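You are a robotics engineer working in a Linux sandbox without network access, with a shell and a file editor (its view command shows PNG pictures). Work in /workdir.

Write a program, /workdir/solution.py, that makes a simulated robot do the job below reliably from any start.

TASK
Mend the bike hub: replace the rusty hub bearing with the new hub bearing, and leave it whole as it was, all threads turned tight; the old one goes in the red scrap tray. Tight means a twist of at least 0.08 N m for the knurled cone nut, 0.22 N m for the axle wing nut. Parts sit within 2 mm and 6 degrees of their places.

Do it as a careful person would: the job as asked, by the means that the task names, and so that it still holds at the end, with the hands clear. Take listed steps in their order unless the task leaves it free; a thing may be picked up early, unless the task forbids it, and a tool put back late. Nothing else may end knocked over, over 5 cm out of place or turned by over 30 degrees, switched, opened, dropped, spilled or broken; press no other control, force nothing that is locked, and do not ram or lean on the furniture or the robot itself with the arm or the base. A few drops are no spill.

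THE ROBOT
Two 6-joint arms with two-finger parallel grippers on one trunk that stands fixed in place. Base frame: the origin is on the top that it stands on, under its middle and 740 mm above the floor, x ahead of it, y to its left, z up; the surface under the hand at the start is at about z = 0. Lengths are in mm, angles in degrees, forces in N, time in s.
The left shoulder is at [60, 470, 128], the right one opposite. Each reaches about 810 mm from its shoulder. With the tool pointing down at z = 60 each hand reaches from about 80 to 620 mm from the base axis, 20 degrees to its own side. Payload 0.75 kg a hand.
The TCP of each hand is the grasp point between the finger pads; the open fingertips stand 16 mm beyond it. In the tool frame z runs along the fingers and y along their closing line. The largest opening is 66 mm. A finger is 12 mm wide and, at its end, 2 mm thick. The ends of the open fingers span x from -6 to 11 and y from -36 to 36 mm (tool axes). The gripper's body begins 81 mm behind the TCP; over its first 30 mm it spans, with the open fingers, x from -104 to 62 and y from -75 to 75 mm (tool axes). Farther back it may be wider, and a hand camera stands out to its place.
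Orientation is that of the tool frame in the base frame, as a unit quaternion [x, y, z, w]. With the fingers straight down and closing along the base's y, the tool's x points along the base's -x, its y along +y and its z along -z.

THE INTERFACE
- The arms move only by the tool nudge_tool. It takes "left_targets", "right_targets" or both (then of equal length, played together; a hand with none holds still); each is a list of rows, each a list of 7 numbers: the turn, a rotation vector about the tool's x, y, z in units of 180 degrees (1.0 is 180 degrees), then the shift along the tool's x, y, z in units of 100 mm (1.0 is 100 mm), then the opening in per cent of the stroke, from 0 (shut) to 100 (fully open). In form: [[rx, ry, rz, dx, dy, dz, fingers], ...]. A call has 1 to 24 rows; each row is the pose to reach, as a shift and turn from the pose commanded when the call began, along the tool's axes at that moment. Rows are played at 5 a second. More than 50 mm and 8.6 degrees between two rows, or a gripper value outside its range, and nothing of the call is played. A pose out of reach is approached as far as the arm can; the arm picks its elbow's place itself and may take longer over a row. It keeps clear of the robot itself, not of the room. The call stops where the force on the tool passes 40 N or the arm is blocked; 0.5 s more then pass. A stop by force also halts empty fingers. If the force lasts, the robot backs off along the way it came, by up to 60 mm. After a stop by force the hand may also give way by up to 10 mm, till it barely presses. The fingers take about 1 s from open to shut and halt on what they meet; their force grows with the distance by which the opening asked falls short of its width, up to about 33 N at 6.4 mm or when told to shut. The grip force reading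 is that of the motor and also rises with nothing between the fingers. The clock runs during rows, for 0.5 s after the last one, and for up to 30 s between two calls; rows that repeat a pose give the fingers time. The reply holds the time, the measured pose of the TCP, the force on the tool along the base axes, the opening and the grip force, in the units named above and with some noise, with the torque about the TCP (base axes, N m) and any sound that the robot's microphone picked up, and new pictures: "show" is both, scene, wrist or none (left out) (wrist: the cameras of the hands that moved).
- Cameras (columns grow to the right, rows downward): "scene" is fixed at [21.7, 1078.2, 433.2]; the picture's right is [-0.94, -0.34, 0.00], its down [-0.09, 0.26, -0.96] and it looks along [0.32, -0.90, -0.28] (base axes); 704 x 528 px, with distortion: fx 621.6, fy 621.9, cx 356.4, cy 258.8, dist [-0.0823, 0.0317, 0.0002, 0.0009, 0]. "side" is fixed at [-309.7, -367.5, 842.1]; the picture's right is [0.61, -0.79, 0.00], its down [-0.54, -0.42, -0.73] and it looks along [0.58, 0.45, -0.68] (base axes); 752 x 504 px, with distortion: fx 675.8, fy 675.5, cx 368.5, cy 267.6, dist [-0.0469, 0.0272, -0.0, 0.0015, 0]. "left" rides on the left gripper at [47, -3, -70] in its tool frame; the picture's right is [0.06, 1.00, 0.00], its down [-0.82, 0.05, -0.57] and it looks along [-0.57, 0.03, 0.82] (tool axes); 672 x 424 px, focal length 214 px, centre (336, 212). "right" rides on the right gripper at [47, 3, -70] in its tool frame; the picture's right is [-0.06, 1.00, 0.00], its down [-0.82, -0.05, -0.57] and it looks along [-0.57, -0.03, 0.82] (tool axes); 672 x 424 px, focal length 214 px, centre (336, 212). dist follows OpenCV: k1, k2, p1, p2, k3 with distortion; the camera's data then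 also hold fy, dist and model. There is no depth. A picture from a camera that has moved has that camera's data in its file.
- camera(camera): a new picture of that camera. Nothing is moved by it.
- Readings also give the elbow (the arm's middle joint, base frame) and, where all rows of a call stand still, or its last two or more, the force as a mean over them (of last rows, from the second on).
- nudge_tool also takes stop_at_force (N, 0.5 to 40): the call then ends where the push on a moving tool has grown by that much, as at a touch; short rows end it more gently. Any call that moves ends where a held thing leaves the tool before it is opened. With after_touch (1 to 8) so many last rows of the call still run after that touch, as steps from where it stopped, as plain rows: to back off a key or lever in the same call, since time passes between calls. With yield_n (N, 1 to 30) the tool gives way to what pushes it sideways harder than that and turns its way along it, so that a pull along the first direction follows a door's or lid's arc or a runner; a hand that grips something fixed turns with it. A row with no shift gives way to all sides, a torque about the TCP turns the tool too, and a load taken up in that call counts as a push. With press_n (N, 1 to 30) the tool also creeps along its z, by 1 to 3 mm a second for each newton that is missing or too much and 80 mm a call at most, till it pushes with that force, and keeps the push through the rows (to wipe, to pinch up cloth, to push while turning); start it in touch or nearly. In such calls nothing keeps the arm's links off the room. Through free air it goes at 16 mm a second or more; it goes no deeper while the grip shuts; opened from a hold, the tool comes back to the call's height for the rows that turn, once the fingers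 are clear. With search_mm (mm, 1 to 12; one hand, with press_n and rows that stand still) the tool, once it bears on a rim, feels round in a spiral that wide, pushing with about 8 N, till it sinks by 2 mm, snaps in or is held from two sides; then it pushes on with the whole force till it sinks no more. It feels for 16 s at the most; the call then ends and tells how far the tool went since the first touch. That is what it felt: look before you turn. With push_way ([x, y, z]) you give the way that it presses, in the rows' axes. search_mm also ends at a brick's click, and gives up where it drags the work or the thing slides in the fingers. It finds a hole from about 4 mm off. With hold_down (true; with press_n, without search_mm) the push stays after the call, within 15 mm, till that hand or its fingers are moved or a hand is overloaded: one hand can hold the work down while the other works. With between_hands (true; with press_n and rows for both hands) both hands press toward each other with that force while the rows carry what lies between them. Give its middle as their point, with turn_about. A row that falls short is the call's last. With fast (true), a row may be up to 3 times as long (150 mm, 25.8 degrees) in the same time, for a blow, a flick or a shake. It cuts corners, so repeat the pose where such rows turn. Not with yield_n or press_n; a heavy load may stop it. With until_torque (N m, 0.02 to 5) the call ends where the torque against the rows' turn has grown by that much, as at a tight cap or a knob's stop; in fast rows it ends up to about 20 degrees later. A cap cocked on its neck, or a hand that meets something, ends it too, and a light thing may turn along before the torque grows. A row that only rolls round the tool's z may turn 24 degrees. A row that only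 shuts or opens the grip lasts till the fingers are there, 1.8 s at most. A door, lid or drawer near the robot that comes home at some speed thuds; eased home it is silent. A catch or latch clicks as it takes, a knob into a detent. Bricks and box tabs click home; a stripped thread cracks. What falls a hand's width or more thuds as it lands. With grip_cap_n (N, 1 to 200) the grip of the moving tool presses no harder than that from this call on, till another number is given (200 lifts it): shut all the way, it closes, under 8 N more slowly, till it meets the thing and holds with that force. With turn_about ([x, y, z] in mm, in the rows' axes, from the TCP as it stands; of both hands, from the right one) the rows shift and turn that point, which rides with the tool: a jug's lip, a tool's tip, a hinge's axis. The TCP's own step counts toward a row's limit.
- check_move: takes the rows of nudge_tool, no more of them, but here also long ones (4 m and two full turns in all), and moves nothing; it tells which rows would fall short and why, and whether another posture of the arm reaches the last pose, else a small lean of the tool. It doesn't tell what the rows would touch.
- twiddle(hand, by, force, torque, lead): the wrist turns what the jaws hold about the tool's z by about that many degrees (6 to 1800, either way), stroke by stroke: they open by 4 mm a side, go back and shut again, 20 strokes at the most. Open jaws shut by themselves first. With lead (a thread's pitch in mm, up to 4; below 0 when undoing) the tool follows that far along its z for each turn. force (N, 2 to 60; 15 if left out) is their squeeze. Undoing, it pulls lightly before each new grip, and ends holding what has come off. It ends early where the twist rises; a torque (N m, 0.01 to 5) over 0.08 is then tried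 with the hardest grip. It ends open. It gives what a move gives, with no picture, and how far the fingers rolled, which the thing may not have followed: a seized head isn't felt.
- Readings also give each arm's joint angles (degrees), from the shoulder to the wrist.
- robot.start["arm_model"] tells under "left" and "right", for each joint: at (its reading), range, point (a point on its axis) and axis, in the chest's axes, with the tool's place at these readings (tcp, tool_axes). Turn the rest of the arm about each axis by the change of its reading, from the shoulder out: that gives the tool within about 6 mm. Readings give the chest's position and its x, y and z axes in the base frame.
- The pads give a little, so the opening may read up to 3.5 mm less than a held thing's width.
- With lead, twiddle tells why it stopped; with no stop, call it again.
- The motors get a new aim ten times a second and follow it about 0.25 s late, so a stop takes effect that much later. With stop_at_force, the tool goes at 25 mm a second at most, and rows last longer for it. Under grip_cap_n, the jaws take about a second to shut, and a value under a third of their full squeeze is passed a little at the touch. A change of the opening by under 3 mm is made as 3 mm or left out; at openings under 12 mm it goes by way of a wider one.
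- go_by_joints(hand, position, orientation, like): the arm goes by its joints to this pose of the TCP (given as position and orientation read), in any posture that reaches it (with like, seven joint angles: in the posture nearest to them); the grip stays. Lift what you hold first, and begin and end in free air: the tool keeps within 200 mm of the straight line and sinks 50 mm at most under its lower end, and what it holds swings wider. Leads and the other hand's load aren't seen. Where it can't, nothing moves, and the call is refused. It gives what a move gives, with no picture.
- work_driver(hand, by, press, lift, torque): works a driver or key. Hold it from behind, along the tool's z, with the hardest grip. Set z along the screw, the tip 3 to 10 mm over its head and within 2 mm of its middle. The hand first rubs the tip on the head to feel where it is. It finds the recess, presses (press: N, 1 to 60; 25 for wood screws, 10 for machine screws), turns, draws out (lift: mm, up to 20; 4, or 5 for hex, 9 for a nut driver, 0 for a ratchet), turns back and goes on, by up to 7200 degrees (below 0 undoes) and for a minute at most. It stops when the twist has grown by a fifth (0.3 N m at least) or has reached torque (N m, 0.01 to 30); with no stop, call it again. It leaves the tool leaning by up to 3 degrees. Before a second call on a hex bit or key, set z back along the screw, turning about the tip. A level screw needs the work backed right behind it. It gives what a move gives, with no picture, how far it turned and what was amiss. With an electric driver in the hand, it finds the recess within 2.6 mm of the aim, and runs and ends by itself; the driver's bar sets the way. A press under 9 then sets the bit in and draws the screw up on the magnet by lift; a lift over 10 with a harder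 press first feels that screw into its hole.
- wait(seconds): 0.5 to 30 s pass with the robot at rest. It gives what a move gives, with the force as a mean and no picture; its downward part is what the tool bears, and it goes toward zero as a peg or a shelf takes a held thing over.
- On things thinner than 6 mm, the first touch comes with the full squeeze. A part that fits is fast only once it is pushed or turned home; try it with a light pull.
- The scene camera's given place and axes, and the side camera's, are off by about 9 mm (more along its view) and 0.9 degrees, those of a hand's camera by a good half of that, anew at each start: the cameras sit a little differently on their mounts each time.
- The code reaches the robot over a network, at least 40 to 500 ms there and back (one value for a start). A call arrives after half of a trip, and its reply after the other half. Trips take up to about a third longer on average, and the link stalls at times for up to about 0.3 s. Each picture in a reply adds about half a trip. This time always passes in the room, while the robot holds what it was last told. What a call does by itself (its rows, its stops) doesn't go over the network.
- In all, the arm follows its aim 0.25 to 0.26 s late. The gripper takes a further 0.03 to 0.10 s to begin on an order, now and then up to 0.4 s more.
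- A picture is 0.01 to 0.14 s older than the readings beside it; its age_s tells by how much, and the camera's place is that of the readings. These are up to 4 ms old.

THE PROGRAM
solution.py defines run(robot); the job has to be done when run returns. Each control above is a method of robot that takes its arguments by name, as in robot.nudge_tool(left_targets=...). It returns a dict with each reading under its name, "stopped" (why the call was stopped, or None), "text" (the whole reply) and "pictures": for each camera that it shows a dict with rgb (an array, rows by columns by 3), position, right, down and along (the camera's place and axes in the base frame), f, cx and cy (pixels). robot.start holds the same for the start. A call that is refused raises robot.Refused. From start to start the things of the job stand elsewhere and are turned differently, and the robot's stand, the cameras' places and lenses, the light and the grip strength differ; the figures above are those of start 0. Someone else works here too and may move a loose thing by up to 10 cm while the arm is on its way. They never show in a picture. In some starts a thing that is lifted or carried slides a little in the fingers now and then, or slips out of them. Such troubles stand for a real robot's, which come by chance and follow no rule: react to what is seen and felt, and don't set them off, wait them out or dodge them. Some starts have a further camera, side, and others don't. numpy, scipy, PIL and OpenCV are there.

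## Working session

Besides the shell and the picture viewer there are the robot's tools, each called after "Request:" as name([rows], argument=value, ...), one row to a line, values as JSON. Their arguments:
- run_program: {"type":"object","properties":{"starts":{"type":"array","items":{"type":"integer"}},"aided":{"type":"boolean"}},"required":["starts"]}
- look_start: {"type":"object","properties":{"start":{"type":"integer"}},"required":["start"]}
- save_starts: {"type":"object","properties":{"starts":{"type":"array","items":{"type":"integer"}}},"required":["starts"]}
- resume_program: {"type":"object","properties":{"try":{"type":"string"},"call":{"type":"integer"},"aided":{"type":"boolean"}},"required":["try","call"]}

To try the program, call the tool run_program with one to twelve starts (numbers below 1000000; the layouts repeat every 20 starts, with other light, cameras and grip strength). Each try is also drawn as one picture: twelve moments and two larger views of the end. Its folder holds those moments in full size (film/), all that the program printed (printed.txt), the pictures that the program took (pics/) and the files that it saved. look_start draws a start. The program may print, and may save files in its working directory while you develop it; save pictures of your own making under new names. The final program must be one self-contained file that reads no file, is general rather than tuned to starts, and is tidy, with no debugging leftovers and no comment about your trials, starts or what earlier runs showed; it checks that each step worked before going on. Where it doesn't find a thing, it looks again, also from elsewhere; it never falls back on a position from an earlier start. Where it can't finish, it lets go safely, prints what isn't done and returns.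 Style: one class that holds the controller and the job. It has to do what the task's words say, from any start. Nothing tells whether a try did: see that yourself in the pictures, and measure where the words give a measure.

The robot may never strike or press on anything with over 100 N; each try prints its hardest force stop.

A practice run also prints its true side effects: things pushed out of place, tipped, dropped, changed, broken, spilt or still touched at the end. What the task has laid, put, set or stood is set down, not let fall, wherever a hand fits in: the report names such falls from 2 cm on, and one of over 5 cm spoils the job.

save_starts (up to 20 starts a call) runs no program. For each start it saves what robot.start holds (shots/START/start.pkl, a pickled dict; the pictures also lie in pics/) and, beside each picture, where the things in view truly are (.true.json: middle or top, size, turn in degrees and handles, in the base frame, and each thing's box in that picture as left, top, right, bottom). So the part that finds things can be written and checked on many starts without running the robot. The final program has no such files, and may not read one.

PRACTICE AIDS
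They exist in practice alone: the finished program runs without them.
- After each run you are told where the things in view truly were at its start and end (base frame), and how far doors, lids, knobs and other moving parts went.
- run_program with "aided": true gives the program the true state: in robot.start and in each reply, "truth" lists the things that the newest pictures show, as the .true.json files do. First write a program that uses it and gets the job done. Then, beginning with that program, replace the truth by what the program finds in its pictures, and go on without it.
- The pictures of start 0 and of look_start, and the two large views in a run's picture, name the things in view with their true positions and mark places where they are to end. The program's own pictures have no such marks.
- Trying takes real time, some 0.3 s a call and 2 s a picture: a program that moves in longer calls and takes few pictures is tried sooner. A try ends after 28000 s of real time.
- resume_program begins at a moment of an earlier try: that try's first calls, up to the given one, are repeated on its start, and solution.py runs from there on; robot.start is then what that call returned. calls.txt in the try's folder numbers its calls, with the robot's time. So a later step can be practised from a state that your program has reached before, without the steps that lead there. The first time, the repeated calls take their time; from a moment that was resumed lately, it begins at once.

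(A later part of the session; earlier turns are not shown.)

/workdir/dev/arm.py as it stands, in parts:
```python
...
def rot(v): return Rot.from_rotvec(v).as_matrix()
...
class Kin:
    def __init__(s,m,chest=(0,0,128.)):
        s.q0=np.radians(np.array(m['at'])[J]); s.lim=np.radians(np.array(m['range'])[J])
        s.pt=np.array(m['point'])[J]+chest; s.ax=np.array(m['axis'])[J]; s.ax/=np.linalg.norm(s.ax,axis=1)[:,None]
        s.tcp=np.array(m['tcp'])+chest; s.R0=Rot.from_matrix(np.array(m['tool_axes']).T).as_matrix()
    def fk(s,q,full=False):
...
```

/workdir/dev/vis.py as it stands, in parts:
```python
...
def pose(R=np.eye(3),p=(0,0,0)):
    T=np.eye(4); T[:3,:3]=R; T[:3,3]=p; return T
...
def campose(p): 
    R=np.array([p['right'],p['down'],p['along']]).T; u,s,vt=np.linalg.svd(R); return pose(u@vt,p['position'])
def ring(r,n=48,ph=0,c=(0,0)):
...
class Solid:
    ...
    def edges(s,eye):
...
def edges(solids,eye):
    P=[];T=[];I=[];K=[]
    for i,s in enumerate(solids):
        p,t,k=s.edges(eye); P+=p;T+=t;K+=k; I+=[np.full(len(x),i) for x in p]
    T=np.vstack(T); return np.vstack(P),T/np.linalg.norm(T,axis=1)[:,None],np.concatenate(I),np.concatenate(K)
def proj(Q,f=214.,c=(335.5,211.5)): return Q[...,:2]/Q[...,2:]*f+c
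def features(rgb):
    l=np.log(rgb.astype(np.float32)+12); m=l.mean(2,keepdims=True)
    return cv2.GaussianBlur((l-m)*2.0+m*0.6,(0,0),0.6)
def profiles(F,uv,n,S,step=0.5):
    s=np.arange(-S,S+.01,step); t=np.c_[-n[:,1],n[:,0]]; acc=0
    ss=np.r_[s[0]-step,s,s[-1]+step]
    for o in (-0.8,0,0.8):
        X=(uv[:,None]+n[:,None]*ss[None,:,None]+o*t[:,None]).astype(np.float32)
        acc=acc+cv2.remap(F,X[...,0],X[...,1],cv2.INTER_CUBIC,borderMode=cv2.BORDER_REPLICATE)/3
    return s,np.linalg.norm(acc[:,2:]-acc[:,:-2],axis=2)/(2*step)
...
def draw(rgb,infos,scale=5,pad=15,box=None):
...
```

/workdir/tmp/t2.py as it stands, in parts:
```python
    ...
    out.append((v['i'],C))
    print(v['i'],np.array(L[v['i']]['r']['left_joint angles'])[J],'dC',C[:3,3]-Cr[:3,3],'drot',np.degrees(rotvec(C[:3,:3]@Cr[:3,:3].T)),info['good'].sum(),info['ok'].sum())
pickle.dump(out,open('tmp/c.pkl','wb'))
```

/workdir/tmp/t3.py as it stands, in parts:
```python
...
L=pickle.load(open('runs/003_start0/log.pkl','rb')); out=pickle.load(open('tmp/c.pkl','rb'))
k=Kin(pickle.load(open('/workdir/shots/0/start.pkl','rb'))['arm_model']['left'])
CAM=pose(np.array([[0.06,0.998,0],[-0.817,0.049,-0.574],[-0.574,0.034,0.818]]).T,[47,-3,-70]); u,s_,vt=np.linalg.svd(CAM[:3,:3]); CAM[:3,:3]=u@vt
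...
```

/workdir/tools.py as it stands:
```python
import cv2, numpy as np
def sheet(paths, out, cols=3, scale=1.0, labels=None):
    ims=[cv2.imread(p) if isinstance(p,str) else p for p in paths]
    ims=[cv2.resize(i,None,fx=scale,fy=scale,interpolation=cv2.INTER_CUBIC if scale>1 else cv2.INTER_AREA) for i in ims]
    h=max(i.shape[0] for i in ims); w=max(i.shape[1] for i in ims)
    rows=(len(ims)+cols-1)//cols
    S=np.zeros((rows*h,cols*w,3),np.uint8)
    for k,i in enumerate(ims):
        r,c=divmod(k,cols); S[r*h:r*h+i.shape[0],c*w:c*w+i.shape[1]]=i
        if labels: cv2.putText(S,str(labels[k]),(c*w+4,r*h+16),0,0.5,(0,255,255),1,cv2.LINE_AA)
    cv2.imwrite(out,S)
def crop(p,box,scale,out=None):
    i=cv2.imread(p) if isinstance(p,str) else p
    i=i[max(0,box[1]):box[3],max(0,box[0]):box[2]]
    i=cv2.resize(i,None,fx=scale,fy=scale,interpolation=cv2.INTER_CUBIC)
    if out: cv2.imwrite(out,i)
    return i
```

```bash
cd /workdir; cat >> tools.py <<'E'
def grid(rgb,box,s,step=20,gamma=1.0):
    im=crop(np.ascontiguousarray(rgb[:,:,::-1]),box,s)
    im=(255*(im/255.)**gamma).astype(np.uint8)
    for x in range((box[0]//step+1)*step,box[2],step): cv2.putText(im,str(x),(int((x-box[0]+.5)*s)-12,12),0,0.4,(0,255,255),1); cv2.line(im,(int((x-box[0]+.5)*s),14),(int((x-box[0]+.5)*s),22),(0,255,255))
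    for y in range((box[1]//step+1)*step,box[3],step): cv2.putText(im,str(y),(0,int((y-box[1]+.5)*s)-2),0,0.4,(0,255,255),1); cv2.line(im,(0,int((y-box[1]+.5)*s)),(22,int((y-box[1]+.5)*s)),(0,255,255))
    return im
E
python3 -c "
import pickle
from tools import *
L=pickle.load(open('runs/003_start0/log.pkl','rb'))
sheet([grid(L[i]['pics']['left']['rgb'],(220,160,480,300),3.6,gamma=.55) for i in (0,1,2,3,19,14)],'tmp/a.png',2)
"
```

```text
(no output)
```

View /workdir/tmp/a.png

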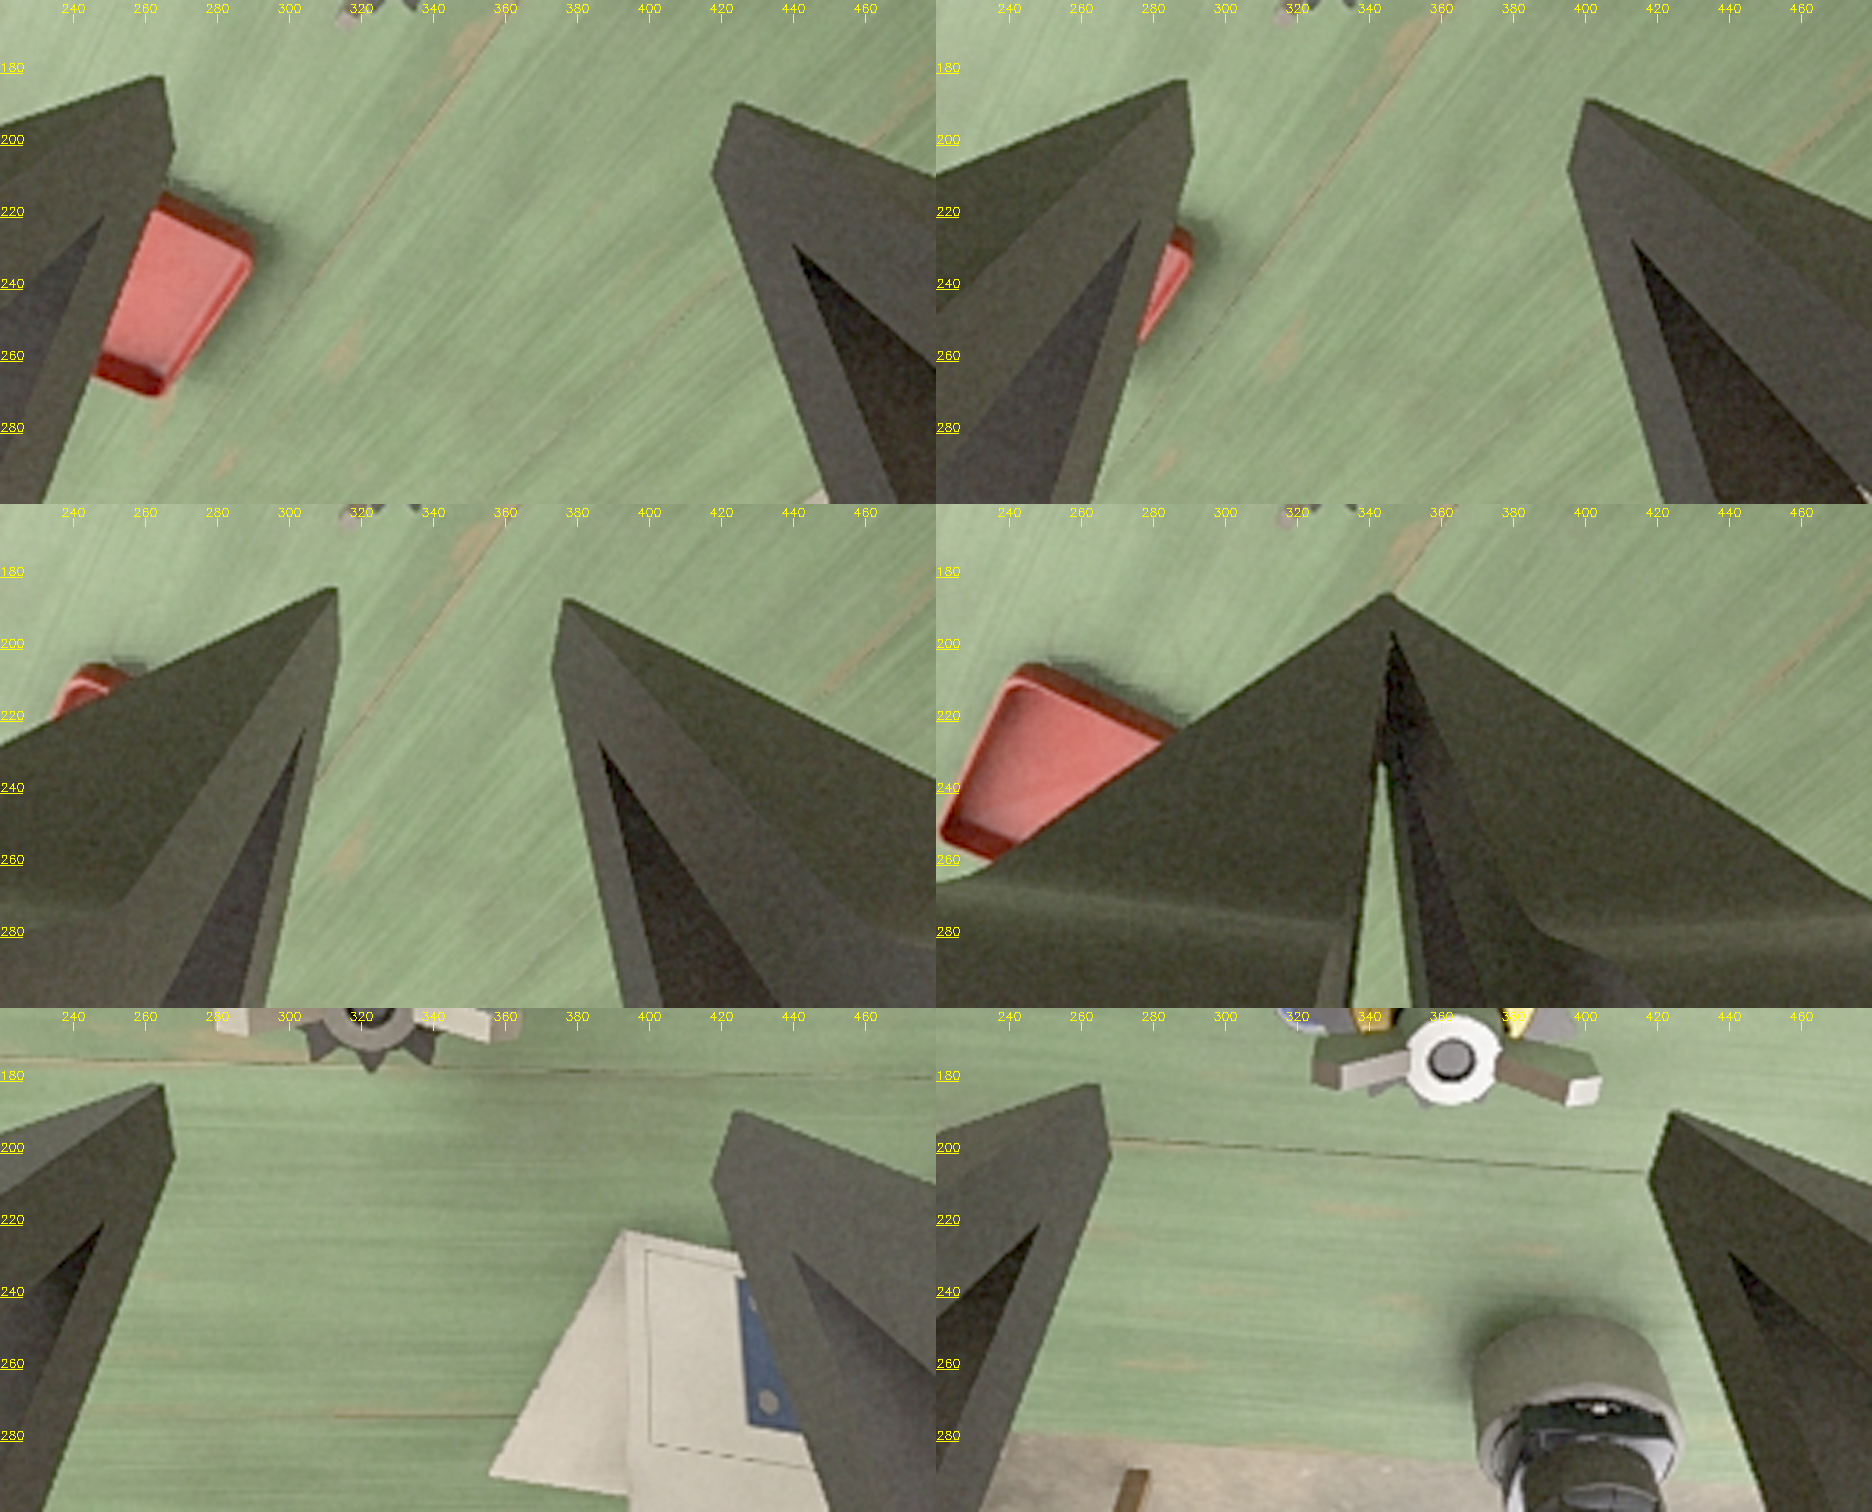

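```bash
cd /workdir; cat > tmp/t4.py <<'E'
import sys; sys.path.insert(0,'dev'); sys.path.insert(0,'.')
from arm import *; from model0 import *; from tools import sheet
L=pickle.load(open('runs/003_start0/log.pkl','rb'))
CAM=pose(np.array([[0.06,0.998,0],[-0.817,0.049,-0.574],[-0.574,0.034,0.818]]).T,[47,-3,-70]); u,s_,vt=np.linalg.svd(CAM[:3,:3]); CAM[:3,:3]=u@vt
C0=CAM@pose(rot(np.radians([0.13,-.37,0])),[-3,-7.36,6]); C0[2,3]-=2.2
def lines(x,g):
    A0=np.array([x[0],x[1],16]); A1=np.array([x[2],x[3],-12]); B0=np.array([x[4],x[5],16]); B1=np.array([x[6],x[7],16]); C1=np.array([x[8],x[9],-20])
    P=[];D=[]
    for sg in (-1,1):
        for a,b,n in ((A0,A1,20),(B0,B1,10),(B1,C1,20)):
            t=np.linspace(.12,.88,n)[:,None]; P.append((a+(b-a)*t+[0,g/2,0])*[1,sg,1]); D.append(np.tile((b-a)*[1,sg,1],(n,1)))
    return np.vstack(P),np.vstack(D)
x=np.array([7.2,1.5,14,14,7.2,.3,-2.2,0,-10,1.]); 
views=[(features(L[i]['pics']['left']['rgb']),g) for i,g in ((0,66),(1,46),(2,26),(19,66),(14,66))]
c=np.zeros(6)
def cam(c): return C0@pose(rot(np.radians(c[3:])),c[:3])
for S in (14,8,4,2,2):
    obs=[]
    for F,g in views:
        P,D=lines(x,g); T=inv(cam(c)); uv=proj(app(T,P)); t=proj(app(T,P+D*.01))-uv; n=np.c_[t[:,1],-t[:,0]]; n/=np.linalg.norm(n,axis=1)[:,None]
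        s,gr=profiles(F,uv,n,S,.25); k=gr.argmax(1); obs.append((g,uv+n*s[k][:,None],n))
    def f(z):
        return np.concatenate([((proj(app(inv(cam(z[10:])),lines(z[:10],g)[0]))-u)*n).sum(1) for g,u,n in obs]+[(z[:10]-[7.2,1.5,14,14,7.2,.3,-2.2,0,-10,1.])*.03,z[10:]*[.1,1,1,3,1,1]])
    r=least_squares(f,np.r_[x,c],loss='soft_l1',f_scale=.4); x,c=r.x[:10],r.x[10:]; print(x,c,np.median(np.abs(r.fun)))
print(cam(c)[:3,3])
ims=[]
for i,g in ((0,66),(2,26)):
    uv=proj(app(inv(cam(c)),lines(x,g)[0])); ims.append(draw(L[i]['pics']['left']['rgb'],dict(uv=uv,ok=np.ones(len(uv),bool)),3))
sheet(ims,'tmp/a.png',1)
# all starts
out=[]
for st in range(20):
    F=features(pickle.load(open(f'shots/{st}/start.pkl','rb'))['pictures']['left']['rgb']); P,D=lines(x,66)
    best=None
    mag=cv2.GaussianBlur(np.sqrt((cv2.Sobel(F,-1,1,0)**2+cv2.Sobel(F,-1,0,1)**2).sum(2)),(0,0),2)
    G=np.stack(np.meshgrid(*[np.arange(-10,10.1,1.)]*3),-1).reshape(-1,3); Q=(P[None]-CAM[:3,3]-G[:,None])@CAM[:3,:3]; uv=proj(Q).astype(np.float32)
    sc=np.minimum(cv2.remap(mag,uv[...,0],uv[...,1],cv2.INTER_LINEAR),.6).mean(1); z=np.r_[G[sc.argmax()],0,0,0]
    cm=lambda z: pose(rot(np.radians(z[3:]))@CAM[:3,:3],CAM[:3,3]+z[:3])
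    for S in (5,3,2):
        T=inv(cm(z)); uv=proj(app(T,P)); t=proj(app(T,P+D*.01))-uv; n=np.c_[t[:,1],-t[:,0]]; n/=np.linalg.norm(n,axis=1)[:,None]
        s,gr=profiles(F,uv,n,S,.25); u=uv+n*s[gr.argmax(1)][:,None]
        r=least_squares(lambda z:np.r_[((proj(app(inv(cm(z)),P))-u)*n).sum(1),z[3:]*.5],z,loss='soft_l1',f_scale=.4); z=r.x
    print(st,z,np.median(np.abs(r.fun)).round(2)); out.append(z)
print(np.mean(out,0),np.std(out,0))
E
python3 tmp/t4.py
```

```text
[  7.99   1.23  13.44  13.94  28.05   0.7   -1.92  -0.07 -14.9    3.42] [ 0.1   0.16 -0.24 -0.04  0.04  0.26] 0.11742038278892813
[  7.95   1.32  13.47  13.84   8.58   0.81  -1.48  -0.31 -15.37   3.68] [ 0.2   0.18 -0.3  -0.05 -0.02  0.27] 0.10838103666762616
[  7.98   1.35  13.49  13.87   8.45  -0.02  -1.88  -0.11 -14.93   3.5 ] [ 0.21  0.18 -0.31 -0.02 -0.    0.31] 0.06060747019107682
[  7.99   1.36  13.5   13.87   6.94   0.01  -1.88  -0.11 -14.84   3.47] [ 0.23  0.16 -0.26 -0.02 -0.01  0.3 ] 0.046608801961714755
[  8.01   1.34  13.47  13.97   9.01   0.    -1.89  -0.11 -14.92   3.49] [ 0.28  0.15 -0.23 -0.02 -0.05  0.3 ] 0.019938215309044428
[ 49.42  -5.87 -63.33]
0 [ 2.55 -3.27  6.85 -0.01 -0.07  0.36] 0.03
1 [-4.95 -0.12 -3.32 -0.25 -0.45 -0.03] 0.02
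2 [-6.36  0.47  9.89 -0.26  0.04  0.08] 0.04
3 [-4.   -2.04  0.28 -0.09 -0.46 -0.53] 0.24
4 [-0.45  6.96 -4.08 -0.49 -0.22  0.21] 0.01
5 [ 4.23  0.05 -2.74 -0.69 -0.37 -0.57] 0.25
6 [ 1.84 -2.66  1.26 -0.14  0.45 -0.43] 0.2
7 [-9.42 -1.25  9.46 -0.19  0.52 -0.21] 0.19
8 [ 1.3   2.33  0.13 -0.42  0.61 -0.09] 0.23
9 [ 2.26  0.3  -6.86 -0.15 -0.41 -0.56] 0.01
10 [-2.5  -4.82  5.58 -0.28 -0.27 -0.13] 0.03
11 [-2.24 -5.32  4.96 -1.7   0.25 -2.2 ] 0.27
12 [-6.45  1.19  4.46 -0.26  0.24 -0.35] 0.25
13 [-11.22  -4.07   4.29  -0.25   0.66  -0.37] 0.01
14 [-5.79 -3.77 -3.18 -0.33  0.06 -0.82] 0.18
15 [10.78 -1.34 -5.32 -0.61 -0.11 -0.07] 0.21
16 [-1.78 -8.68 -3.84  0.34  0.39  0.73] 0.08
17 [-6.93  0.2  11.35  0.28 -0.43 -0.76] 0.03
18 [ 5.01 -2.18 -3.78  0.01 -0.06 -0.53] 0.02
19 [ 3.5   2.22 -3.21 -0.41 -0.33 -0.91] 0.03
[-1.53 -1.29  1.11 -0.29  0.   -0.36] [5.36 3.28 5.45 0.41 0.37 0.58]
```

View /workdir/tmp/a.png

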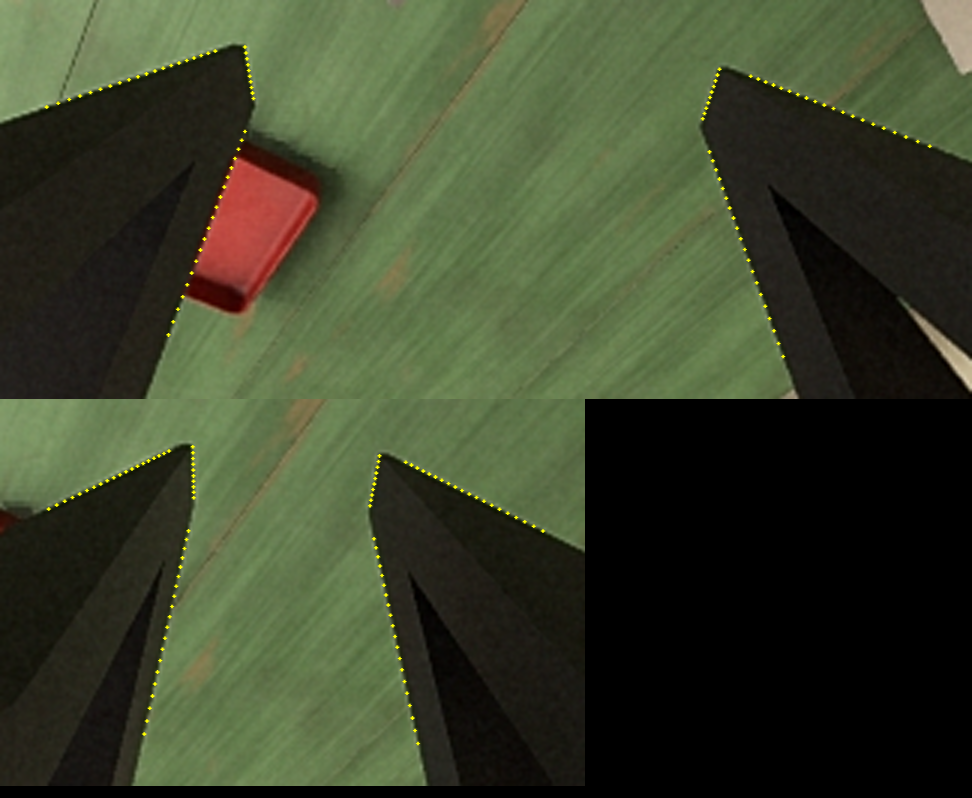

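```bash
cd /workdir; cat > dev/core.py <<'E'
import cv2
import numpy as np
from scipy.spatial.transform import Rotation

# ---------------------------------------------------------------- rigid motions

UP = np.array([0.0, 0.0, 1.0])
FINGERS_DOWN = np.diag([-1.0, 1.0, -1.0])


def rot(vector):
    return cv2.Rodrigues(np.asarray(vector, float))[0]


def rotvec(matrix):
    return Rotation.from_matrix(matrix[:3, :3]).as_rotvec()


def pose(place=(0, 0, 0), turn=None):
    frame = np.eye(4)
    frame[:3, 3] = place
    if turn is not None:
        frame[:3, :3] = turn
    return frame


def inverse(frame):
    return pose(-frame[:3, :3].T @ frame[:3, 3], frame[:3, :3].T)


def apply(frame, points):
    return np.asarray(points, float) @ frame[:3, :3].T + frame[:3, 3]


def nudge(step):
    """A small motion: a shift in mm and a turn in degrees."""
    return pose(step[:3], rot(np.radians(step[3:6])))


def step_of(frame):
    return np.r_[frame[:3, 3], np.degrees(rotvec(frame))]


def spin(degrees):
    return rot(UP * np.radians(degrees))


def hand_turn(heading, tilt=0.0):
    """Fingers down, then swung by `tilt` toward `heading`; the camera looks along `heading`."""
    return spin(heading) @ rot([0, -np.radians(tilt), 0]) @ FINGERS_DOWN


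def heading_of(frame):
    return np.degrees(np.arctan2(-frame[0, 1], frame[1, 1]))


def wrap(angle, period=360.0):
    return (angle + period / 2) % period - period / 2


def unit(vectors):
    return vectors / (np.linalg.norm(vectors, axis=-1, keepdims=True) + 1e-12)


# ---------------------------------------------------------------- shapes

def ring(radius, count=48, centre=(0, 0)):
    angle = np.arange(count) * 2 * np.pi / count
    return np.c_[np.cos(angle), np.sin(angle)] * radius + centre


def oblong(half_x, half_y, centre=(0, 0)):
    return np.array([[1, 1], [-1, 1], [-1, -1], [1, -1]]) * [half_x, half_y] + np.array(centre, float)


def toothed(count, root, tip, root_share, tip_share):
    share = np.tile([-root_share, -tip_share, tip_share, root_share], count)
    angle = (np.repeat(np.arange(count), 4) + share) * 2 * np.pi / count
    return np.c_[np.cos(angle), np.sin(angle)] * np.tile([root, tip, tip, root], count)[:, None]


def along_outline(outline, pieces, phase):
    side = np.roll(outline, -1, 0) - outline
    share = (np.arange(pieces) + phase) / pieces
    return (outline[:, None] + side[:, None] * share[:, None]).reshape(-1, 2), np.repeat(side, pieces, 0)


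def solid(outline, low, high, edges="", pieces=1, taper=1.0, bore=0.0):
    """An upright prism or cone. `edges` names those that show: t top, f far top, b near bottom,
    s sides, h bore."""
    centre = outline.mean(0)
    dense = along_outline(outline, max(1, 256 // len(outline)), 0)[0] - centre
    order = np.argsort(np.arctan2(dense[:, 1], dense[:, 0]))
    return dict(outline=outline, low=low, high=high, edges=edges, pieces=pieces, taper=taper, bore=bore,
                centre=centre, angle=np.arctan2(dense[order, 1], dense[order, 0]), reach=np.hypot(*dense[order].T))


def solid_edges(body, eye):
    """Points on the edges of a solid, their directions and whether they face the eye."""
    found = []
    centre, low, high = body["centre"], body["low"], body["high"]
    radius = body["reach"].max()
    slope = radius * (body["taper"] - 1) / (high - low)
    for kind in body["edges"]:
        if kind == "s":
            away = eye[:2] - centre
            half = np.arccos(np.clip((radius + slope * (eye[2] - low)) / (np.hypot(*away) + 1e-9), -1, 1))
            height = low + (high - low) * (np.arange(body["pieces"] * 4) + 0.5) / (body["pieces"] * 4)
            for angle in np.arctan2(away[1], away[0]) + np.array([half, -half]):
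                out = np.array([np.cos(angle), np.sin(angle)])
                points = np.c_[centre + (radius + slope * (height - low))[:, None] * out, height]
                found.append((points, np.tile(np.r_[out * slope, 1], (len(height), 1)), np.full(len(height), half > 0.2)))
            continue
        height = low if kind == "b" else high
        outline = centre + (body["outline"] - centre) * (1 if kind == "b" else body["taper"])
        if kind == "h":
            outline = ring(body["bore"], 32)
        points, sides = along_outline(outline, body["pieces"] if len(outline) not in (32, 48) else 1, 0.5)
        facing = ((eye[:2] - points) * unit(sides[:, ::-1] * [1, -1])).sum(1) > slope * (eye[2] - height)
        shown = {"b": facing, "f": ~facing}.get(kind, np.ones(len(points), bool))
        found.append((np.c_[points, np.full(len(points), height)], np.c_[sides, np.zeros(len(points))], shown))
    return found


def hidden(shape, points, eye, grow=-0.35):
    """Which points the shape hides from the eye; all in the shape's frame."""
    blocked = np.zeros(len(points), bool)
    for body in shape:
        low, high = body["low"], body["high"]
        height = np.linspace(low + 0.05, high - 0.05, int((high - low) / 2) + 2)
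        share = (height - points[:, 2:]) / (eye[2] - points[:, 2:] + 1e-9)
        cut = points[:, None, :2] + share[..., None] * (eye[:2] - points[:, None, :2]) - body["centre"]
        radius = np.hypot(cut[..., 0], cut[..., 1])
        reach = np.interp(np.arctan2(cut[..., 1], cut[..., 0]), body["angle"], body["reach"])
        reach = reach * (1 + (body["taper"] - 1) * (height - low) / (high - low))
        walled = (radius > body["bore"] - grow) | (body["bore"] == 0)
        blocked |= ((share > 0) & (share < 1) & (radius < reach + grow) & walled).any(1)
    return blocked


def shape_edges(shape, eye):
    found = [edge for body in shape for edge in solid_edges(body, eye)]
    points, sides, shown = (np.concatenate(column) for column in zip(*found))
    return points, unit(sides), shown & ~hidden(shape, points, eye)


def finger_edges(gap):
    """The straight outlines of both fingertips in the tool frame."""
    lines = [((8.0, 1.34, 16), (13.5, 13.95, -12), 20), ((7.5, 0, 16), (-1.9, -0.1, 16), 10),
             ((-1.9, -0.1, 16), (-14.9, 3.5, -20), 20)]
    points, sides = [], []
    for side in (-1, 1):
        for start, end, count in lines:
            way = np.subtract(end, start)
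            points.append((start + way * np.linspace(0.12, 0.88, count)[:, None] + [0, gap / 2, 0]) * [1, side, 1])
            sides.append(np.tile(way * [1, side, 1], (count, 1)))
    return np.vstack(points), unit(np.vstack(sides))


# ---------------------------------------------------------------- pictures

def project(view, points):
    """Pixels of points given in the camera's frame."""
    return points[..., :2] / np.maximum(points[..., 2:], 1e-3) * view["f"] + view["centre"]


def edge_colours(rgb):
    """Log colours with hue stressed over brightness, so that shadows count little."""
    log = np.log(rgb.astype(np.float32) + 12)
    grey = log.mean(2, keepdims=True)
    return cv2.GaussianBlur((log - grey) * 2.0 + grey * 0.6, (0, 0), 0.6)


def edge_profiles(view, pixels, normals, span, step=0.5):
    """The strength of colour change across each point, for offsets along its normal."""
    offsets = np.arange(-span - step, span + step * 1.5, step)
    colours = 0
    for aside in (-0.8, 0, 0.8):
        at = pixels[:, None] + normals[:, None] * offsets[:, None] + aside * normals[:, None, ::-1] * [-1, 1]
        at = at.astype(np.float32)
        colours += cv2.remap(view["edges"], at[..., 0], at[..., 1], cv2.INTER_CUBIC, borderMode=cv2.BORDER_REPLICATE) / 3
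    return offsets[1:-1], np.linalg.norm(colours[:, 2:] - colours[:, :-2], axis=2) / (2 * step)


def edge_pixels(view, frame, points, sides):
    pixels = project(view, apply(frame, points))
    return pixels, unit((project(view, apply(frame, points + sides * 0.1)) - pixels)[:, ::-1] * [1, -1])


def fit_edges(view, outline, placed, cover, spans):
    """Moves a model onto the edges in a picture.

    `placed(x)` is the model's frame in the camera's for parameters x of prior covariance `cover`;
    `outline(frame)` gives its visible edge points and their directions.
    Returns x, the information gained on x, the share of points that lie on an edge, and their number.
    """
    size = len(cover)
    x, prior, gained = np.zeros(size), np.linalg.inv(cover), np.zeros((size, size))
    for span in spans:
        points, sides = outline(placed(x))
        if len(points) < 12:
            return x, gained * 0, 0.0, 0
        pixels, normals = edge_pixels(view, placed(x), points, sides)
        slopes = np.stack([((project(view, apply(placed(x + d), points)) - pixels) * normals).sum(1) * 1e3
                           for d in np.eye(size) * 1e-3], 1)
        offsets, strength = edge_profiles(view, pixels, normals, span)
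        appeal = (strength ** 3 / (strength ** 2 + 0.15 ** 2) / (strength.max(1, keepdims=True) + 1e-6)) ** 2
        move = np.zeros(size)
        for width in np.geomspace(span * 0.6, max(span * 0.2, 0.6), 8):
            weight = appeal * np.exp(-0.5 * ((offsets - (slopes @ move)[:, None]) / width) ** 2)
            total = weight.sum(1) + 1e-9
            trust = total / (total + 0.5) / (width * 1.5) ** 2
            gained = slopes.T @ (slopes * trust[:, None])
            move = np.linalg.solve(gained + prior, slopes.T @ (trust * (weight @ offsets) / total) - prior @ x)
        x = x + move
    points, sides = outline(placed(x))
    if len(points) < 12:
        return x, gained * 0, 0.0, 0
    pixels, normals = edge_pixels(view, placed(x), points, sides)
    offsets, strength = edge_profiles(view, pixels, normals, 2.5)
    matched = (np.abs(offsets[strength.argmax(1)]) <= 1) & (strength.max(1) > 0.05)
    view["drawn"].append((pixels, matched))
    return x, gained, matched.mean(), len(points)


def best_shift(view, frame, points, sides, shifts):
    """Of the shifts of the model in the camera's frame, the one that puts it best on the edges."""
    normals = edge_pixels(view, frame, points, sides)[1]
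    at = project(view, apply(frame, points) + shifts[:, None]).astype(np.float32)
    soft = cv2.GaussianBlur(view["edges"], (0, 0), 1.0)
    across = sum(cv2.remap(cv2.Sobel(soft, -1, 1 - k, k) / 8, at[..., 0], at[..., 1], cv2.INTER_LINEAR) * normals[:, k, None]
                 for k in (0, 1))
    score = np.minimum(np.linalg.norm(across, axis=2), 0.15).mean(1)
    return shifts[score.argmax()]


def lattice(*ranges):
    return np.stack(np.meshgrid(*ranges), -1).reshape(-1, len(ranges))
E
cat > dev/shapes.py <<'E'
from core import *
STAND = [solid(oblong(35, 54.8), 0, 8, "fb", 20), solid(oblong(19.8, 27.3), 8, 33.3)]
STAND += [solid(ring(6.3, 6, (x, y)), 8, 12.8, "t", 2) for x in (-23, 23) for y in (-43, 43)]
STAND += [solid(ring(9.5), 33.3, 55), solid(ring(4), 55, 165)]
SHAPES = dict(
 shell=[solid(ring(18),0,6), solid(ring(27.5), 6, 9, "fb"), solid(ring(14), 9, 53), solid(ring(27.5), 53, 56), solid(ring(18),56,72)],
 sprocket=[solid(toothed(16, 29.4, 34.75, .35, .06), 0, 2.7, "fb", 2), solid(ring(21.5), 2.7, 12)],
 cone=[solid(ring(19.8), 0, 1.5, "fb"), solid(ring(15), 1.5, 15)],
 spacer=[solid(ring(10.6), 0, 12, "bs")],
 wing=[solid(ring(8.7), 0, 10.1, "th", taper=0.915, bore=4), solid(oblong(2.3, 8, (0, 15)), 5, 19), solid(oblong(2.3, 8, (0, -15)), 5, 19)],
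 old=[solid(ring(14.3),0,9,'t')], new=[solid(ring(14.3),0,9,'t')])
SEAT=dict(old=55,new=55,shell=57,sprocket=117,cone=129,spacer=144,wing=156)
E
cat > dev/ctl.py <<'E'
from core import *
from shapes import *
JOINTS = [0, 1, 3, 4, 5, 6]
OFFSET, SAG, MOUNT, BASE, HUB, LOCAL = slice(0, 6), slice(6, 12), slice(12, 18), slice(18, 24), slice(24, 27), slice(27, 33)
LOCAL_SPREAD = np.array([0.8, 0.8, 0.8, 0.15, 0.15, 0.15])
SPREAD = np.r_[[1.5] * 6, 0.01, 0.3, 0.4, 1, 1, 0.01, 7, 7, 7, 0.6, 0.6, 0.6, 0.1, 0.1, 4, 0.3, 0.3, 0.01, 20, 20, 3, LOCAL_SPREAD]
FRICTION = np.array([0.12, 0.55, 0.35, 0.18, 0.2, 0.12])

class Ctl:
    def __init__(self, robot):
        self.robot = robot
        self.reply = robot.start
        model = robot.start["arm_model"]["left"]
        chest = np.array(robot.start["chest position"])
        self.home = np.array(model["at"])[JOINTS]
        self.limits = np.array(model["range"])[JOINTS]
        self.pivots = np.array(model["point"])[JOINTS] + chest
        self.axes = unit(np.array(model["axis"])[JOINTS])
        self.home_tool = pose(model["tcp"] + chest, Rotation.from_matrix(np.transpose(model["tool_axes"])).as_matrix())
        picture = robot.start["pictures"]["left"]
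        axes = Rotation.from_matrix(np.transpose([picture[key] for key in ("right", "down", "along")])).as_matrix()
        self.mount = inverse(self.read_pose()) @ pose(picture["position"], axes)
        self.state, self.cover = np.zeros(len(SPREAD)), np.diag(SPREAD ** 2)
        self.joints = self.read_joints()
        self.filtered_at = self.joints
        self.command = self.read_pose()
        self.aim = self.joints.copy()
        self.bias = np.zeros(6)
        self.opening = 66.0
        self.things = {}
        self.stack = []
        self.held = None

    # arm model
    def chain(self, joints):
        turn, shift, pivots, axes = np.eye(3), np.zeros(3), [], []
        for pivot, axis, angle in zip(self.pivots, self.axes, np.radians(joints - self.home)):
            pivots.append(turn @ pivot + shift)
            axes.append(turn @ axis)
            local = rot(axes[-1] * angle)
            turn, shift = local @ turn, local @ (shift - pivots[-1]) + pivots[-1]
        return pose(shift, turn) @ self.home_tool, np.array(pivots), np.array(axes)

    def jacobian(self, joints):
        tool, pivots, axes = self.chain(joints)
        return np.vstack([np.radians(np.cross(axes, tool[:3, 3] - pivots).T), axes.T])

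    def weight_torques(self, joints):
        tool, pivots, axes = self.chain(joints)
        centres = np.array([(pivots[1] + pivots[2]) / 2, (pivots[2] + pivots[4]) / 2, apply(tool, (-8, 0, -120))])
        weights = np.array([0.8, 0.7, 0.9]) * 9.81e-3 * (np.arange(6)[:, None] <= [1, 2, 5])
        levers = np.cross(centres - pivots[:, None], -UP)
        return ((levers * axes[:, None]).sum(2) * weights).sum(1)

    def tool_at(self, joints, state=None):
        state = self.state if state is None else state
        tool = nudge(state[BASE]) @ self.chain(joints + state[OFFSET] + state[SAG] * self.weight_torques(joints))[0]
        return pose(tool[:3, 3] + state[LOCAL][:3], rot(np.radians(state[LOCAL][3:])) @ tool[:3, :3])

    def camera_at(self, joints, state=None):
        state = self.state if state is None else state
        return self.tool_at(joints, state) @ self.mount @ nudge(state[MOUNT])

    def hub_frame(self, state=None):
        x, y, turn = (self.state if state is None else state)[HUB]
        return pose((x, y, 0), spin(turn))

    def solve(self, target, joints):
        joints = np.array(joints, float)
        for _ in range(30):
            tool = self.tool_at(joints)
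            miss = np.r_[target[:3, 3] - tool[:3, 3], np.degrees(rotvec(target[:3, :3] @ tool[:3, :3].T))]
            if np.abs(miss).max() < 0.02:
                inside = (joints > self.limits[:, 0] + 3).all() and (joints < self.limits[:, 1] - 3).all()
                return joints if inside and joints[4] > 12 and joints[2] > 10 else None
            change = np.linalg.lstsq(self.jacobian(joints), miss, rcond=None)[0]
            joints += change * min(1, 20 / np.abs(change).max())
        return None

    # readings
    def read_pose(self):
        return pose(self.reply["left_position"], Rotation.from_quat(self.reply["left_orientation"]).as_matrix())

    def read_joints(self):
        joints = np.array(self.reply["left_joint angles"])[JOINTS]
        slopes = self.jacobian(joints)[:3]
        miss = self.reply["left_position"] - self.chain(joints)[0][:3, 3]
        return joints + slopes.T @ np.linalg.solve(slopes @ slopes.T + 6 * np.eye(3), miss)

    @property
    def tool(self):
        return self.tool_at(self.joints)

    @property
    def gap(self):
        return self.reply["left_finger_gap"]

    def take(self, reply):
        self.reply = reply
        self.joints = self.read_joints()
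        return reply

    # motion
    def play(self, commands, openings=None, **options):
        openings = [self.opening] * len(commands) if openings is None else openings
        rows = []
        for command, opening in zip(commands, openings):
            step = step_of(inverse(self.command) @ command)
            rows.append([*(step[3:] / 180), *(step[:3] / 100), opening / 66 * 100])
        self.take(self.robot.nudge_tool(left_targets=rows, **options))
        self.command, self.opening = commands[-1], openings[-1]
        if self.reply["stopped"] or "short" in self.reply["text"]:
            self.resync()
        return self.reply

    def resync(self):
        self.command, self.aim = self.read_pose(), self.joints.copy()

    def plan(self, target, start, pace=30.0, turn_pace=7.0):
        first = self.tool_at(start)
        way, turn = target[:3, 3] - first[:3, 3], rotvec(target[:3, :3] @ first[:3, :3].T)
        count = int(max(np.linalg.norm(way) / pace, np.degrees(np.linalg.norm(turn)) / turn_pace)) + 1
        path = [start]
        for share in np.arange(1, count + 1) / count:
            path.append(self.solve(pose(first[:3, 3] + way * share, rot(turn * share) @ first[:3, :3]), path[-1]))
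            if path[-1] is None:
                return None
        return path[1:]

    def follow(self, path, **options):
        commands, before = [], self.joints
        for joints in path:
            commands.append(self.chain(joints + self.bias + FRICTION * np.clip((joints - before) / 0.05, -1, 1))[0])
            before = joints
        commands += [commands[-1], self.chain(path[-1] + self.bias)[0]]
        for first in range(0, len(commands), 18):
            self.aim = path[min(first + 17, len(path) - 1)]
            if self.play(commands[first:first + 18], **options)["stopped"]:
                return False
        return True

    def go(self, target, pace=30.0, **options):
        path = self.plan(target, self.aim, pace)
        if path is None:
            raise RuntimeError("out of reach")
        return self.follow(path, **options)

    def settle(self, target, within=0.6, tries=8):
        for _ in range(tries):
            self.aim = self.solve(target, self.aim)
            miss = self.aim - self.joints
            if np.linalg.norm(self.tool[:3, 3] - target[:3, 3]) < within and np.abs(miss).max() < 0.3:
                return True
            self.bias += 0.5 * np.clip(miss, -0.3, 0.3)
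            push = np.clip(miss / 0.15, -1, 1) * FRICTION * 0.8
            self.play([self.chain(self.aim + self.bias + push)[0]] * 4 + [self.chain(self.aim + self.bias)[0]])
        return False

    def fingers(self, opening, rows=3, **options):
        return self.play([self.command] * rows, [opening] * rows, **options)

    # vision
    def look(self):
        reply = self.play([self.command], show="wrist")
        picture = reply["pictures"]["left"]
        view = dict(rgb=picture["rgb"], edges=edge_colours(picture["rgb"]), f=picture["f"], drawn=[],
                    centre=np.array([picture["cx"], picture["cy"]]) - 0.5, joints=self.joints, gap=self.gap)
        kept = np.exp(-np.abs((self.joints - self.filtered_at) / [20, 20, 20, 20, 20, 90]).sum())
        fade = np.ones(len(SPREAD))
        fade[LOCAL] = kept
        self.state, self.cover = self.state * fade, self.cover * np.outer(fade, fade)
        self.cover[LOCAL, LOCAL] += np.diag(LOCAL_SPREAD ** 2) * (1.05 - kept ** 2)
        self.filtered_at = self.joints
        return view

    def finger_mask(self, view):
        mask = np.zeros(view["rgb"].shape[:2], np.uint8)
        corners = np.array([(8, 1.3, 16), (7.5, 0, 16), (-1.9, 0, 16), (-27, 7, -55), (-27, 40, -55), (19, 27, -40), (17, 5, -40)])
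        for side in (-1, 1):
            points = apply(inverse(self.mount @ nudge(self.state[MOUNT])), (corners + [0, view["gap"] / 2, 0]) * [1, side, 1])
            cv2.fillConvexPoly(mask, cv2.convexHull(np.clip(project(view, points), -5e3, 5e3).astype(np.int32)), 1)
        mask[[0, -1]] = mask[:, [0, -1]] = 1
        return cv2.dilate(mask, np.ones((7, 7), np.uint8)) > 0

    def visible(self, view, shape, frame, screens=()):
        """Edge points of a shape at `frame` (camera's frame) that neither the fingers nor the screens hide."""
        points, sides, shown = shape_edges(shape, inverse(frame)[:3, 3])
        seen = apply(frame, points)
        for screen, screen_frame in screens:
            back = inverse(screen_frame)
            shown &= ~hidden(screen, apply(back, seen), back[:3, 3], 1.0)
        if "mask" not in view:
            view["mask"] = self.finger_mask(view)
        column, row = np.clip(project(view, seen), 0, np.array(view["mask"].shape[::-1]) - 1).astype(int).T
        shown &= ~view["mask"][row, column] & (seen[:, 2] > 10)
        return points[shown], sides[shown]

    def update(self, view, outline, placed, spans, least=0.55):
        """Refines the calibration from a model whose place in the camera's frame is placed(state)."""
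        frame = placed(self.state)
        slopes = np.stack([step_of(inverse(frame) @ placed(self.state + d)) * 1e3 for d in np.eye(len(SPREAD)) * 1e-3], 1)
        cover = slopes @ self.cover @ slopes.T
        x, gained, share, count = fit_edges(view, outline, lambda step: frame @ nudge(step), cover, spans)
        self.debug = (x, share, count)
        if share < least:
            return False
        gain = self.cover @ slopes.T @ np.linalg.inv(cover)
        self.state = self.state + gain @ x
        self.cover = self.cover - gain @ (cover - np.linalg.inv(gained + np.linalg.inv(cover))) @ gain.T
        return True

    def see_fingers(self, view, search=False):
        points, sides = finger_edges(view["gap"])
        if search:
            shifts = lattice(*[np.arange(-16, 16.1, 1)] * 2, np.arange(-18, 18.1, 1.5))
            self.state[MOUNT][:3] = -best_shift(view, inverse(self.mount), points, sides, shifts)
        return self.update(view, lambda frame: (points, sides), lambda state: inverse(self.mount @ nudge(state[MOUNT])), (5, 3, 2))

    def hub_shape(self):
        shape = list(STAND)
        for name in self.stack:
            turn = spin(self.things[name].get("turn", 0))[:2, :2]
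            for body in SHAPES[name]:
                shape.append(solid(body["outline"] @ turn.T, body["low"] + SEAT[name], body["high"] + SEAT[name],
                                   body["edges"] if name not in ("old", "new") or name == self.stack[-1] else "", body["pieces"], body["taper"], body["bore"]))
        return shape

    def see_hub(self, view, spans=(5, 3, 2), search=0):
        shape = self.hub_shape()
        screens = [(SHAPES[self.held], inverse(self.mount @ nudge(self.state[MOUNT])) @ self.grasp)] if self.held else []
        def placed(state):
            return inverse(self.camera_at(view["joints"], state)) @ self.hub_frame(state)
        def outline(frame):
            return self.visible(view, shape, frame, screens)
        if search:
            frame = placed(self.state)
            shifts = np.c_[lattice(*[np.arange(-search, search + .1, 1)] * 2), np.zeros((2 * search + 1) ** 2)]
            self.state[HUB][:2] += (self.hub_frame()[:3, :3] @ frame[:3, :3].T @ best_shift(view, frame, *outline(frame), shifts @ frame[:3, :3].T))[:2]
        return self.update(view, outline, placed, spans)
E
cat > dev/harness.py <<'E'
import os, pickle, time, cv2, numpy as np, traceback
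np.set_printoptions(precision=2, suppress=True, linewidth=220)
class Spy:
    """Counts and logs the calls."""
    def __init__(s, robot, n=0): s._r=robot; s.n=n; s.start=robot.start; s.Refused=robot.Refused; s.log=[]; s.f=open('trace.txt','w')
    def __getattr__(s,k):
        fn=getattr(s._r,k)
        def call(**kw):
            r=fn(**kw); s.n+=1
            s.log.append((s.n,k,kw,{a:b for a,b in r.items() if a!='pictures'}))
            if 'left_position' in r:
                extra=[l for l in r['text'].split('\n') if not l.startswith(('t:','left_','right_','chest','left joints','right joints','stops so'))]
                s.f.write(f"{s.n} {k} t={r['t']} {({a:(len(b) if 'targets' in a else b) for a,b in kw.items()})} p={r['left_position']} F={r['left_wrist_force']} M={r['left_moment']} gap={r['left_finger_gap']},{r['left_gripper_force']} q={r['left_joint angles']} {extra}\n"); s.f.flush()
            return r
        return call
def overlay(view,scale=3,box=(196,0,476,300)):
    x0,y0,x1,y1=box
    im=cv2.resize(np.ascontiguousarray(view['rgb'][y0:y1,x0:x1,::-1]),None,fx=scale,fy=scale,interpolation=cv2.INTER_CUBIC)
    for px,m in view['drawn']:
        for p,g in zip(px,m): cv2.circle(im,tuple(np.round(((p-[x0,y0]+.5)*scale-.5)*4).astype(int).tolist()),4,(0,255,255) if g else (255,0,255),-1,cv2.LINE_AA,2)
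    return im
def mixin(Base):
    class Dev(Base):
        def __init__(s,robot):
            s.views=[]
            if os.path.exists('/workdir/resume.txt') and robot.start['t']>0:
                d=pickle.load(open(open('/workdir/resume.txt').read().strip(),'rb')); n=d.pop('_n'); s.__dict__.update(d); s.robot=Spy(robot,n); s.resumed=True; print('resumed at',n,robot.start['t'],s.reply['t'])
            else:
                s.resumed=False; Base.__init__(s,Spy(robot))
        def look(s,*a,**k):
            v=Base.look(s,*a,**k); v['n']=s.robot.n; v['snap']=s.snapshot(); s.views.append(v); return v
        def snapshot(s):
            d={k:v for k,v in s.__dict__.items() if k not in ('robot','views','resumed')}; d['reply']={k:v for k,v in s.reply.items() if k not in('pictures',)}; d['_n']=s.robot.n
            return pickle.dumps(d)
        def mark(s,name):
            open(f'mark_{s.robot.n}.pkl','wb').write(s.snapshot()); print('MARK',name,s.robot.n,'t',s.reply['t'])
        def dump(s):
            pickle.dump([{k:v for k,v in w.items() if k in ('rgb','f','centre','joints','gap','drawn','n','snap')} for w in s.views],open('views.pkl','wb'))
            pickle.dump(s.robot.log,open('log.pkl','wb'))
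    return Dev
E
cat > show.py <<'E'
import sys,pickle,glob; sys.path.insert(0,'/workdir/dev')
from harness import *; from tools import sheet
run=sorted(glob.glob(f'runs/{sys.argv[1]}*'))[-1]; V=pickle.load(open(run+'/views.pkl','rb'))
print([v['n'] for v in V])
ns=[int(a) for a in sys.argv[2].split(',')] if len(sys.argv)>2 and sys.argv[2]!='all' else [v['n'] for v in V]
sc=float(sys.argv[3]) if len(sys.argv)>3 else 2
box=tuple(int(a) for a in sys.argv[4].split(',')) if len(sys.argv)>4 else (216,20,456,280)
V=[v for v in V if v['n'] in ns]
if len(sys.argv)>5:
    for v in V: v['drawn']=[]
sheet([overlay(v,sc,box) for v in V],'tmp/a.png',max(1,min(len(V),int(1950/((box[2]-box[0])*sc)))),labels=[v['n'] for v in V])
E
cat > solution.py <<'E'
import sys; sys.path.insert(0,'/workdir/dev')
from ctl import *; from harness import *
def run(robot):
    c=mixin(Ctl)(robot)
    try:
        c.stack=['old','shell','sprocket','cone','spacer','wing']; c.things={k:{} for k in c.stack}
        c.state[HUB]=[260,100,0]
        hub=np.array([260,100,0.])
        c.go(pose(hub+[0,0,260],hand_turn(-60)))
        v=c.look(); print(c.see_fingers(v,True),c.debug); print(c.see_hub(v,(10,6,3,2),25),c.debug)
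        for yaw,tilt,back,z in [(-60,0,0,215),(-60,25,55,210),(-120,20,50,220),(-150,0,0,215),(0,20,50,215),(30,0,0,215),(-60,0,0,215)]:
            T=pose(c.hub_frame()[:3,3]+spin(yaw)@[-back,0,z],hand_turn(yaw,tilt)); c.go(T); print('miss',c.joints-c.aim,c.tool[:3,3]-T[:3,3])
            v=c.look(); print(c.see_hub(v,(10,6,3,2)),c.debug)
        print(c.state, np.sqrt(np.diag(c.cover)))
        c.mark('calibrated')
        T=pose(c.hub_frame()[:3,3]+[0,0,200],hand_turn(-90)); c.go(T); n=c.robot.n; print(c.settle(T),c.robot.n-n,c.tool[:3,3]-T[:3,3],c.bias)
        v=c.look(); print(c.see_hub(v),c.debug)
        c.fingers(40)
        T=pose(c.hub_frame()[:3,3]+[0,0,174.5],hand_turn(-90)); c.go(T,pace=5); n=c.robot.n; print(c.settle(T),c.robot.n-n,c.tool[:3,3]-T[:3,3],c.bias)
        v=c.look(); print(c.see_hub(v),c.debug)
        c.mark('around wing')
        c.fingers(0,6); v=c.look(); print(c.see_hub(v),c.debug)
        c.mark('gripped wing')
    finally: c.dump()
E
```

```text
(no output)
```

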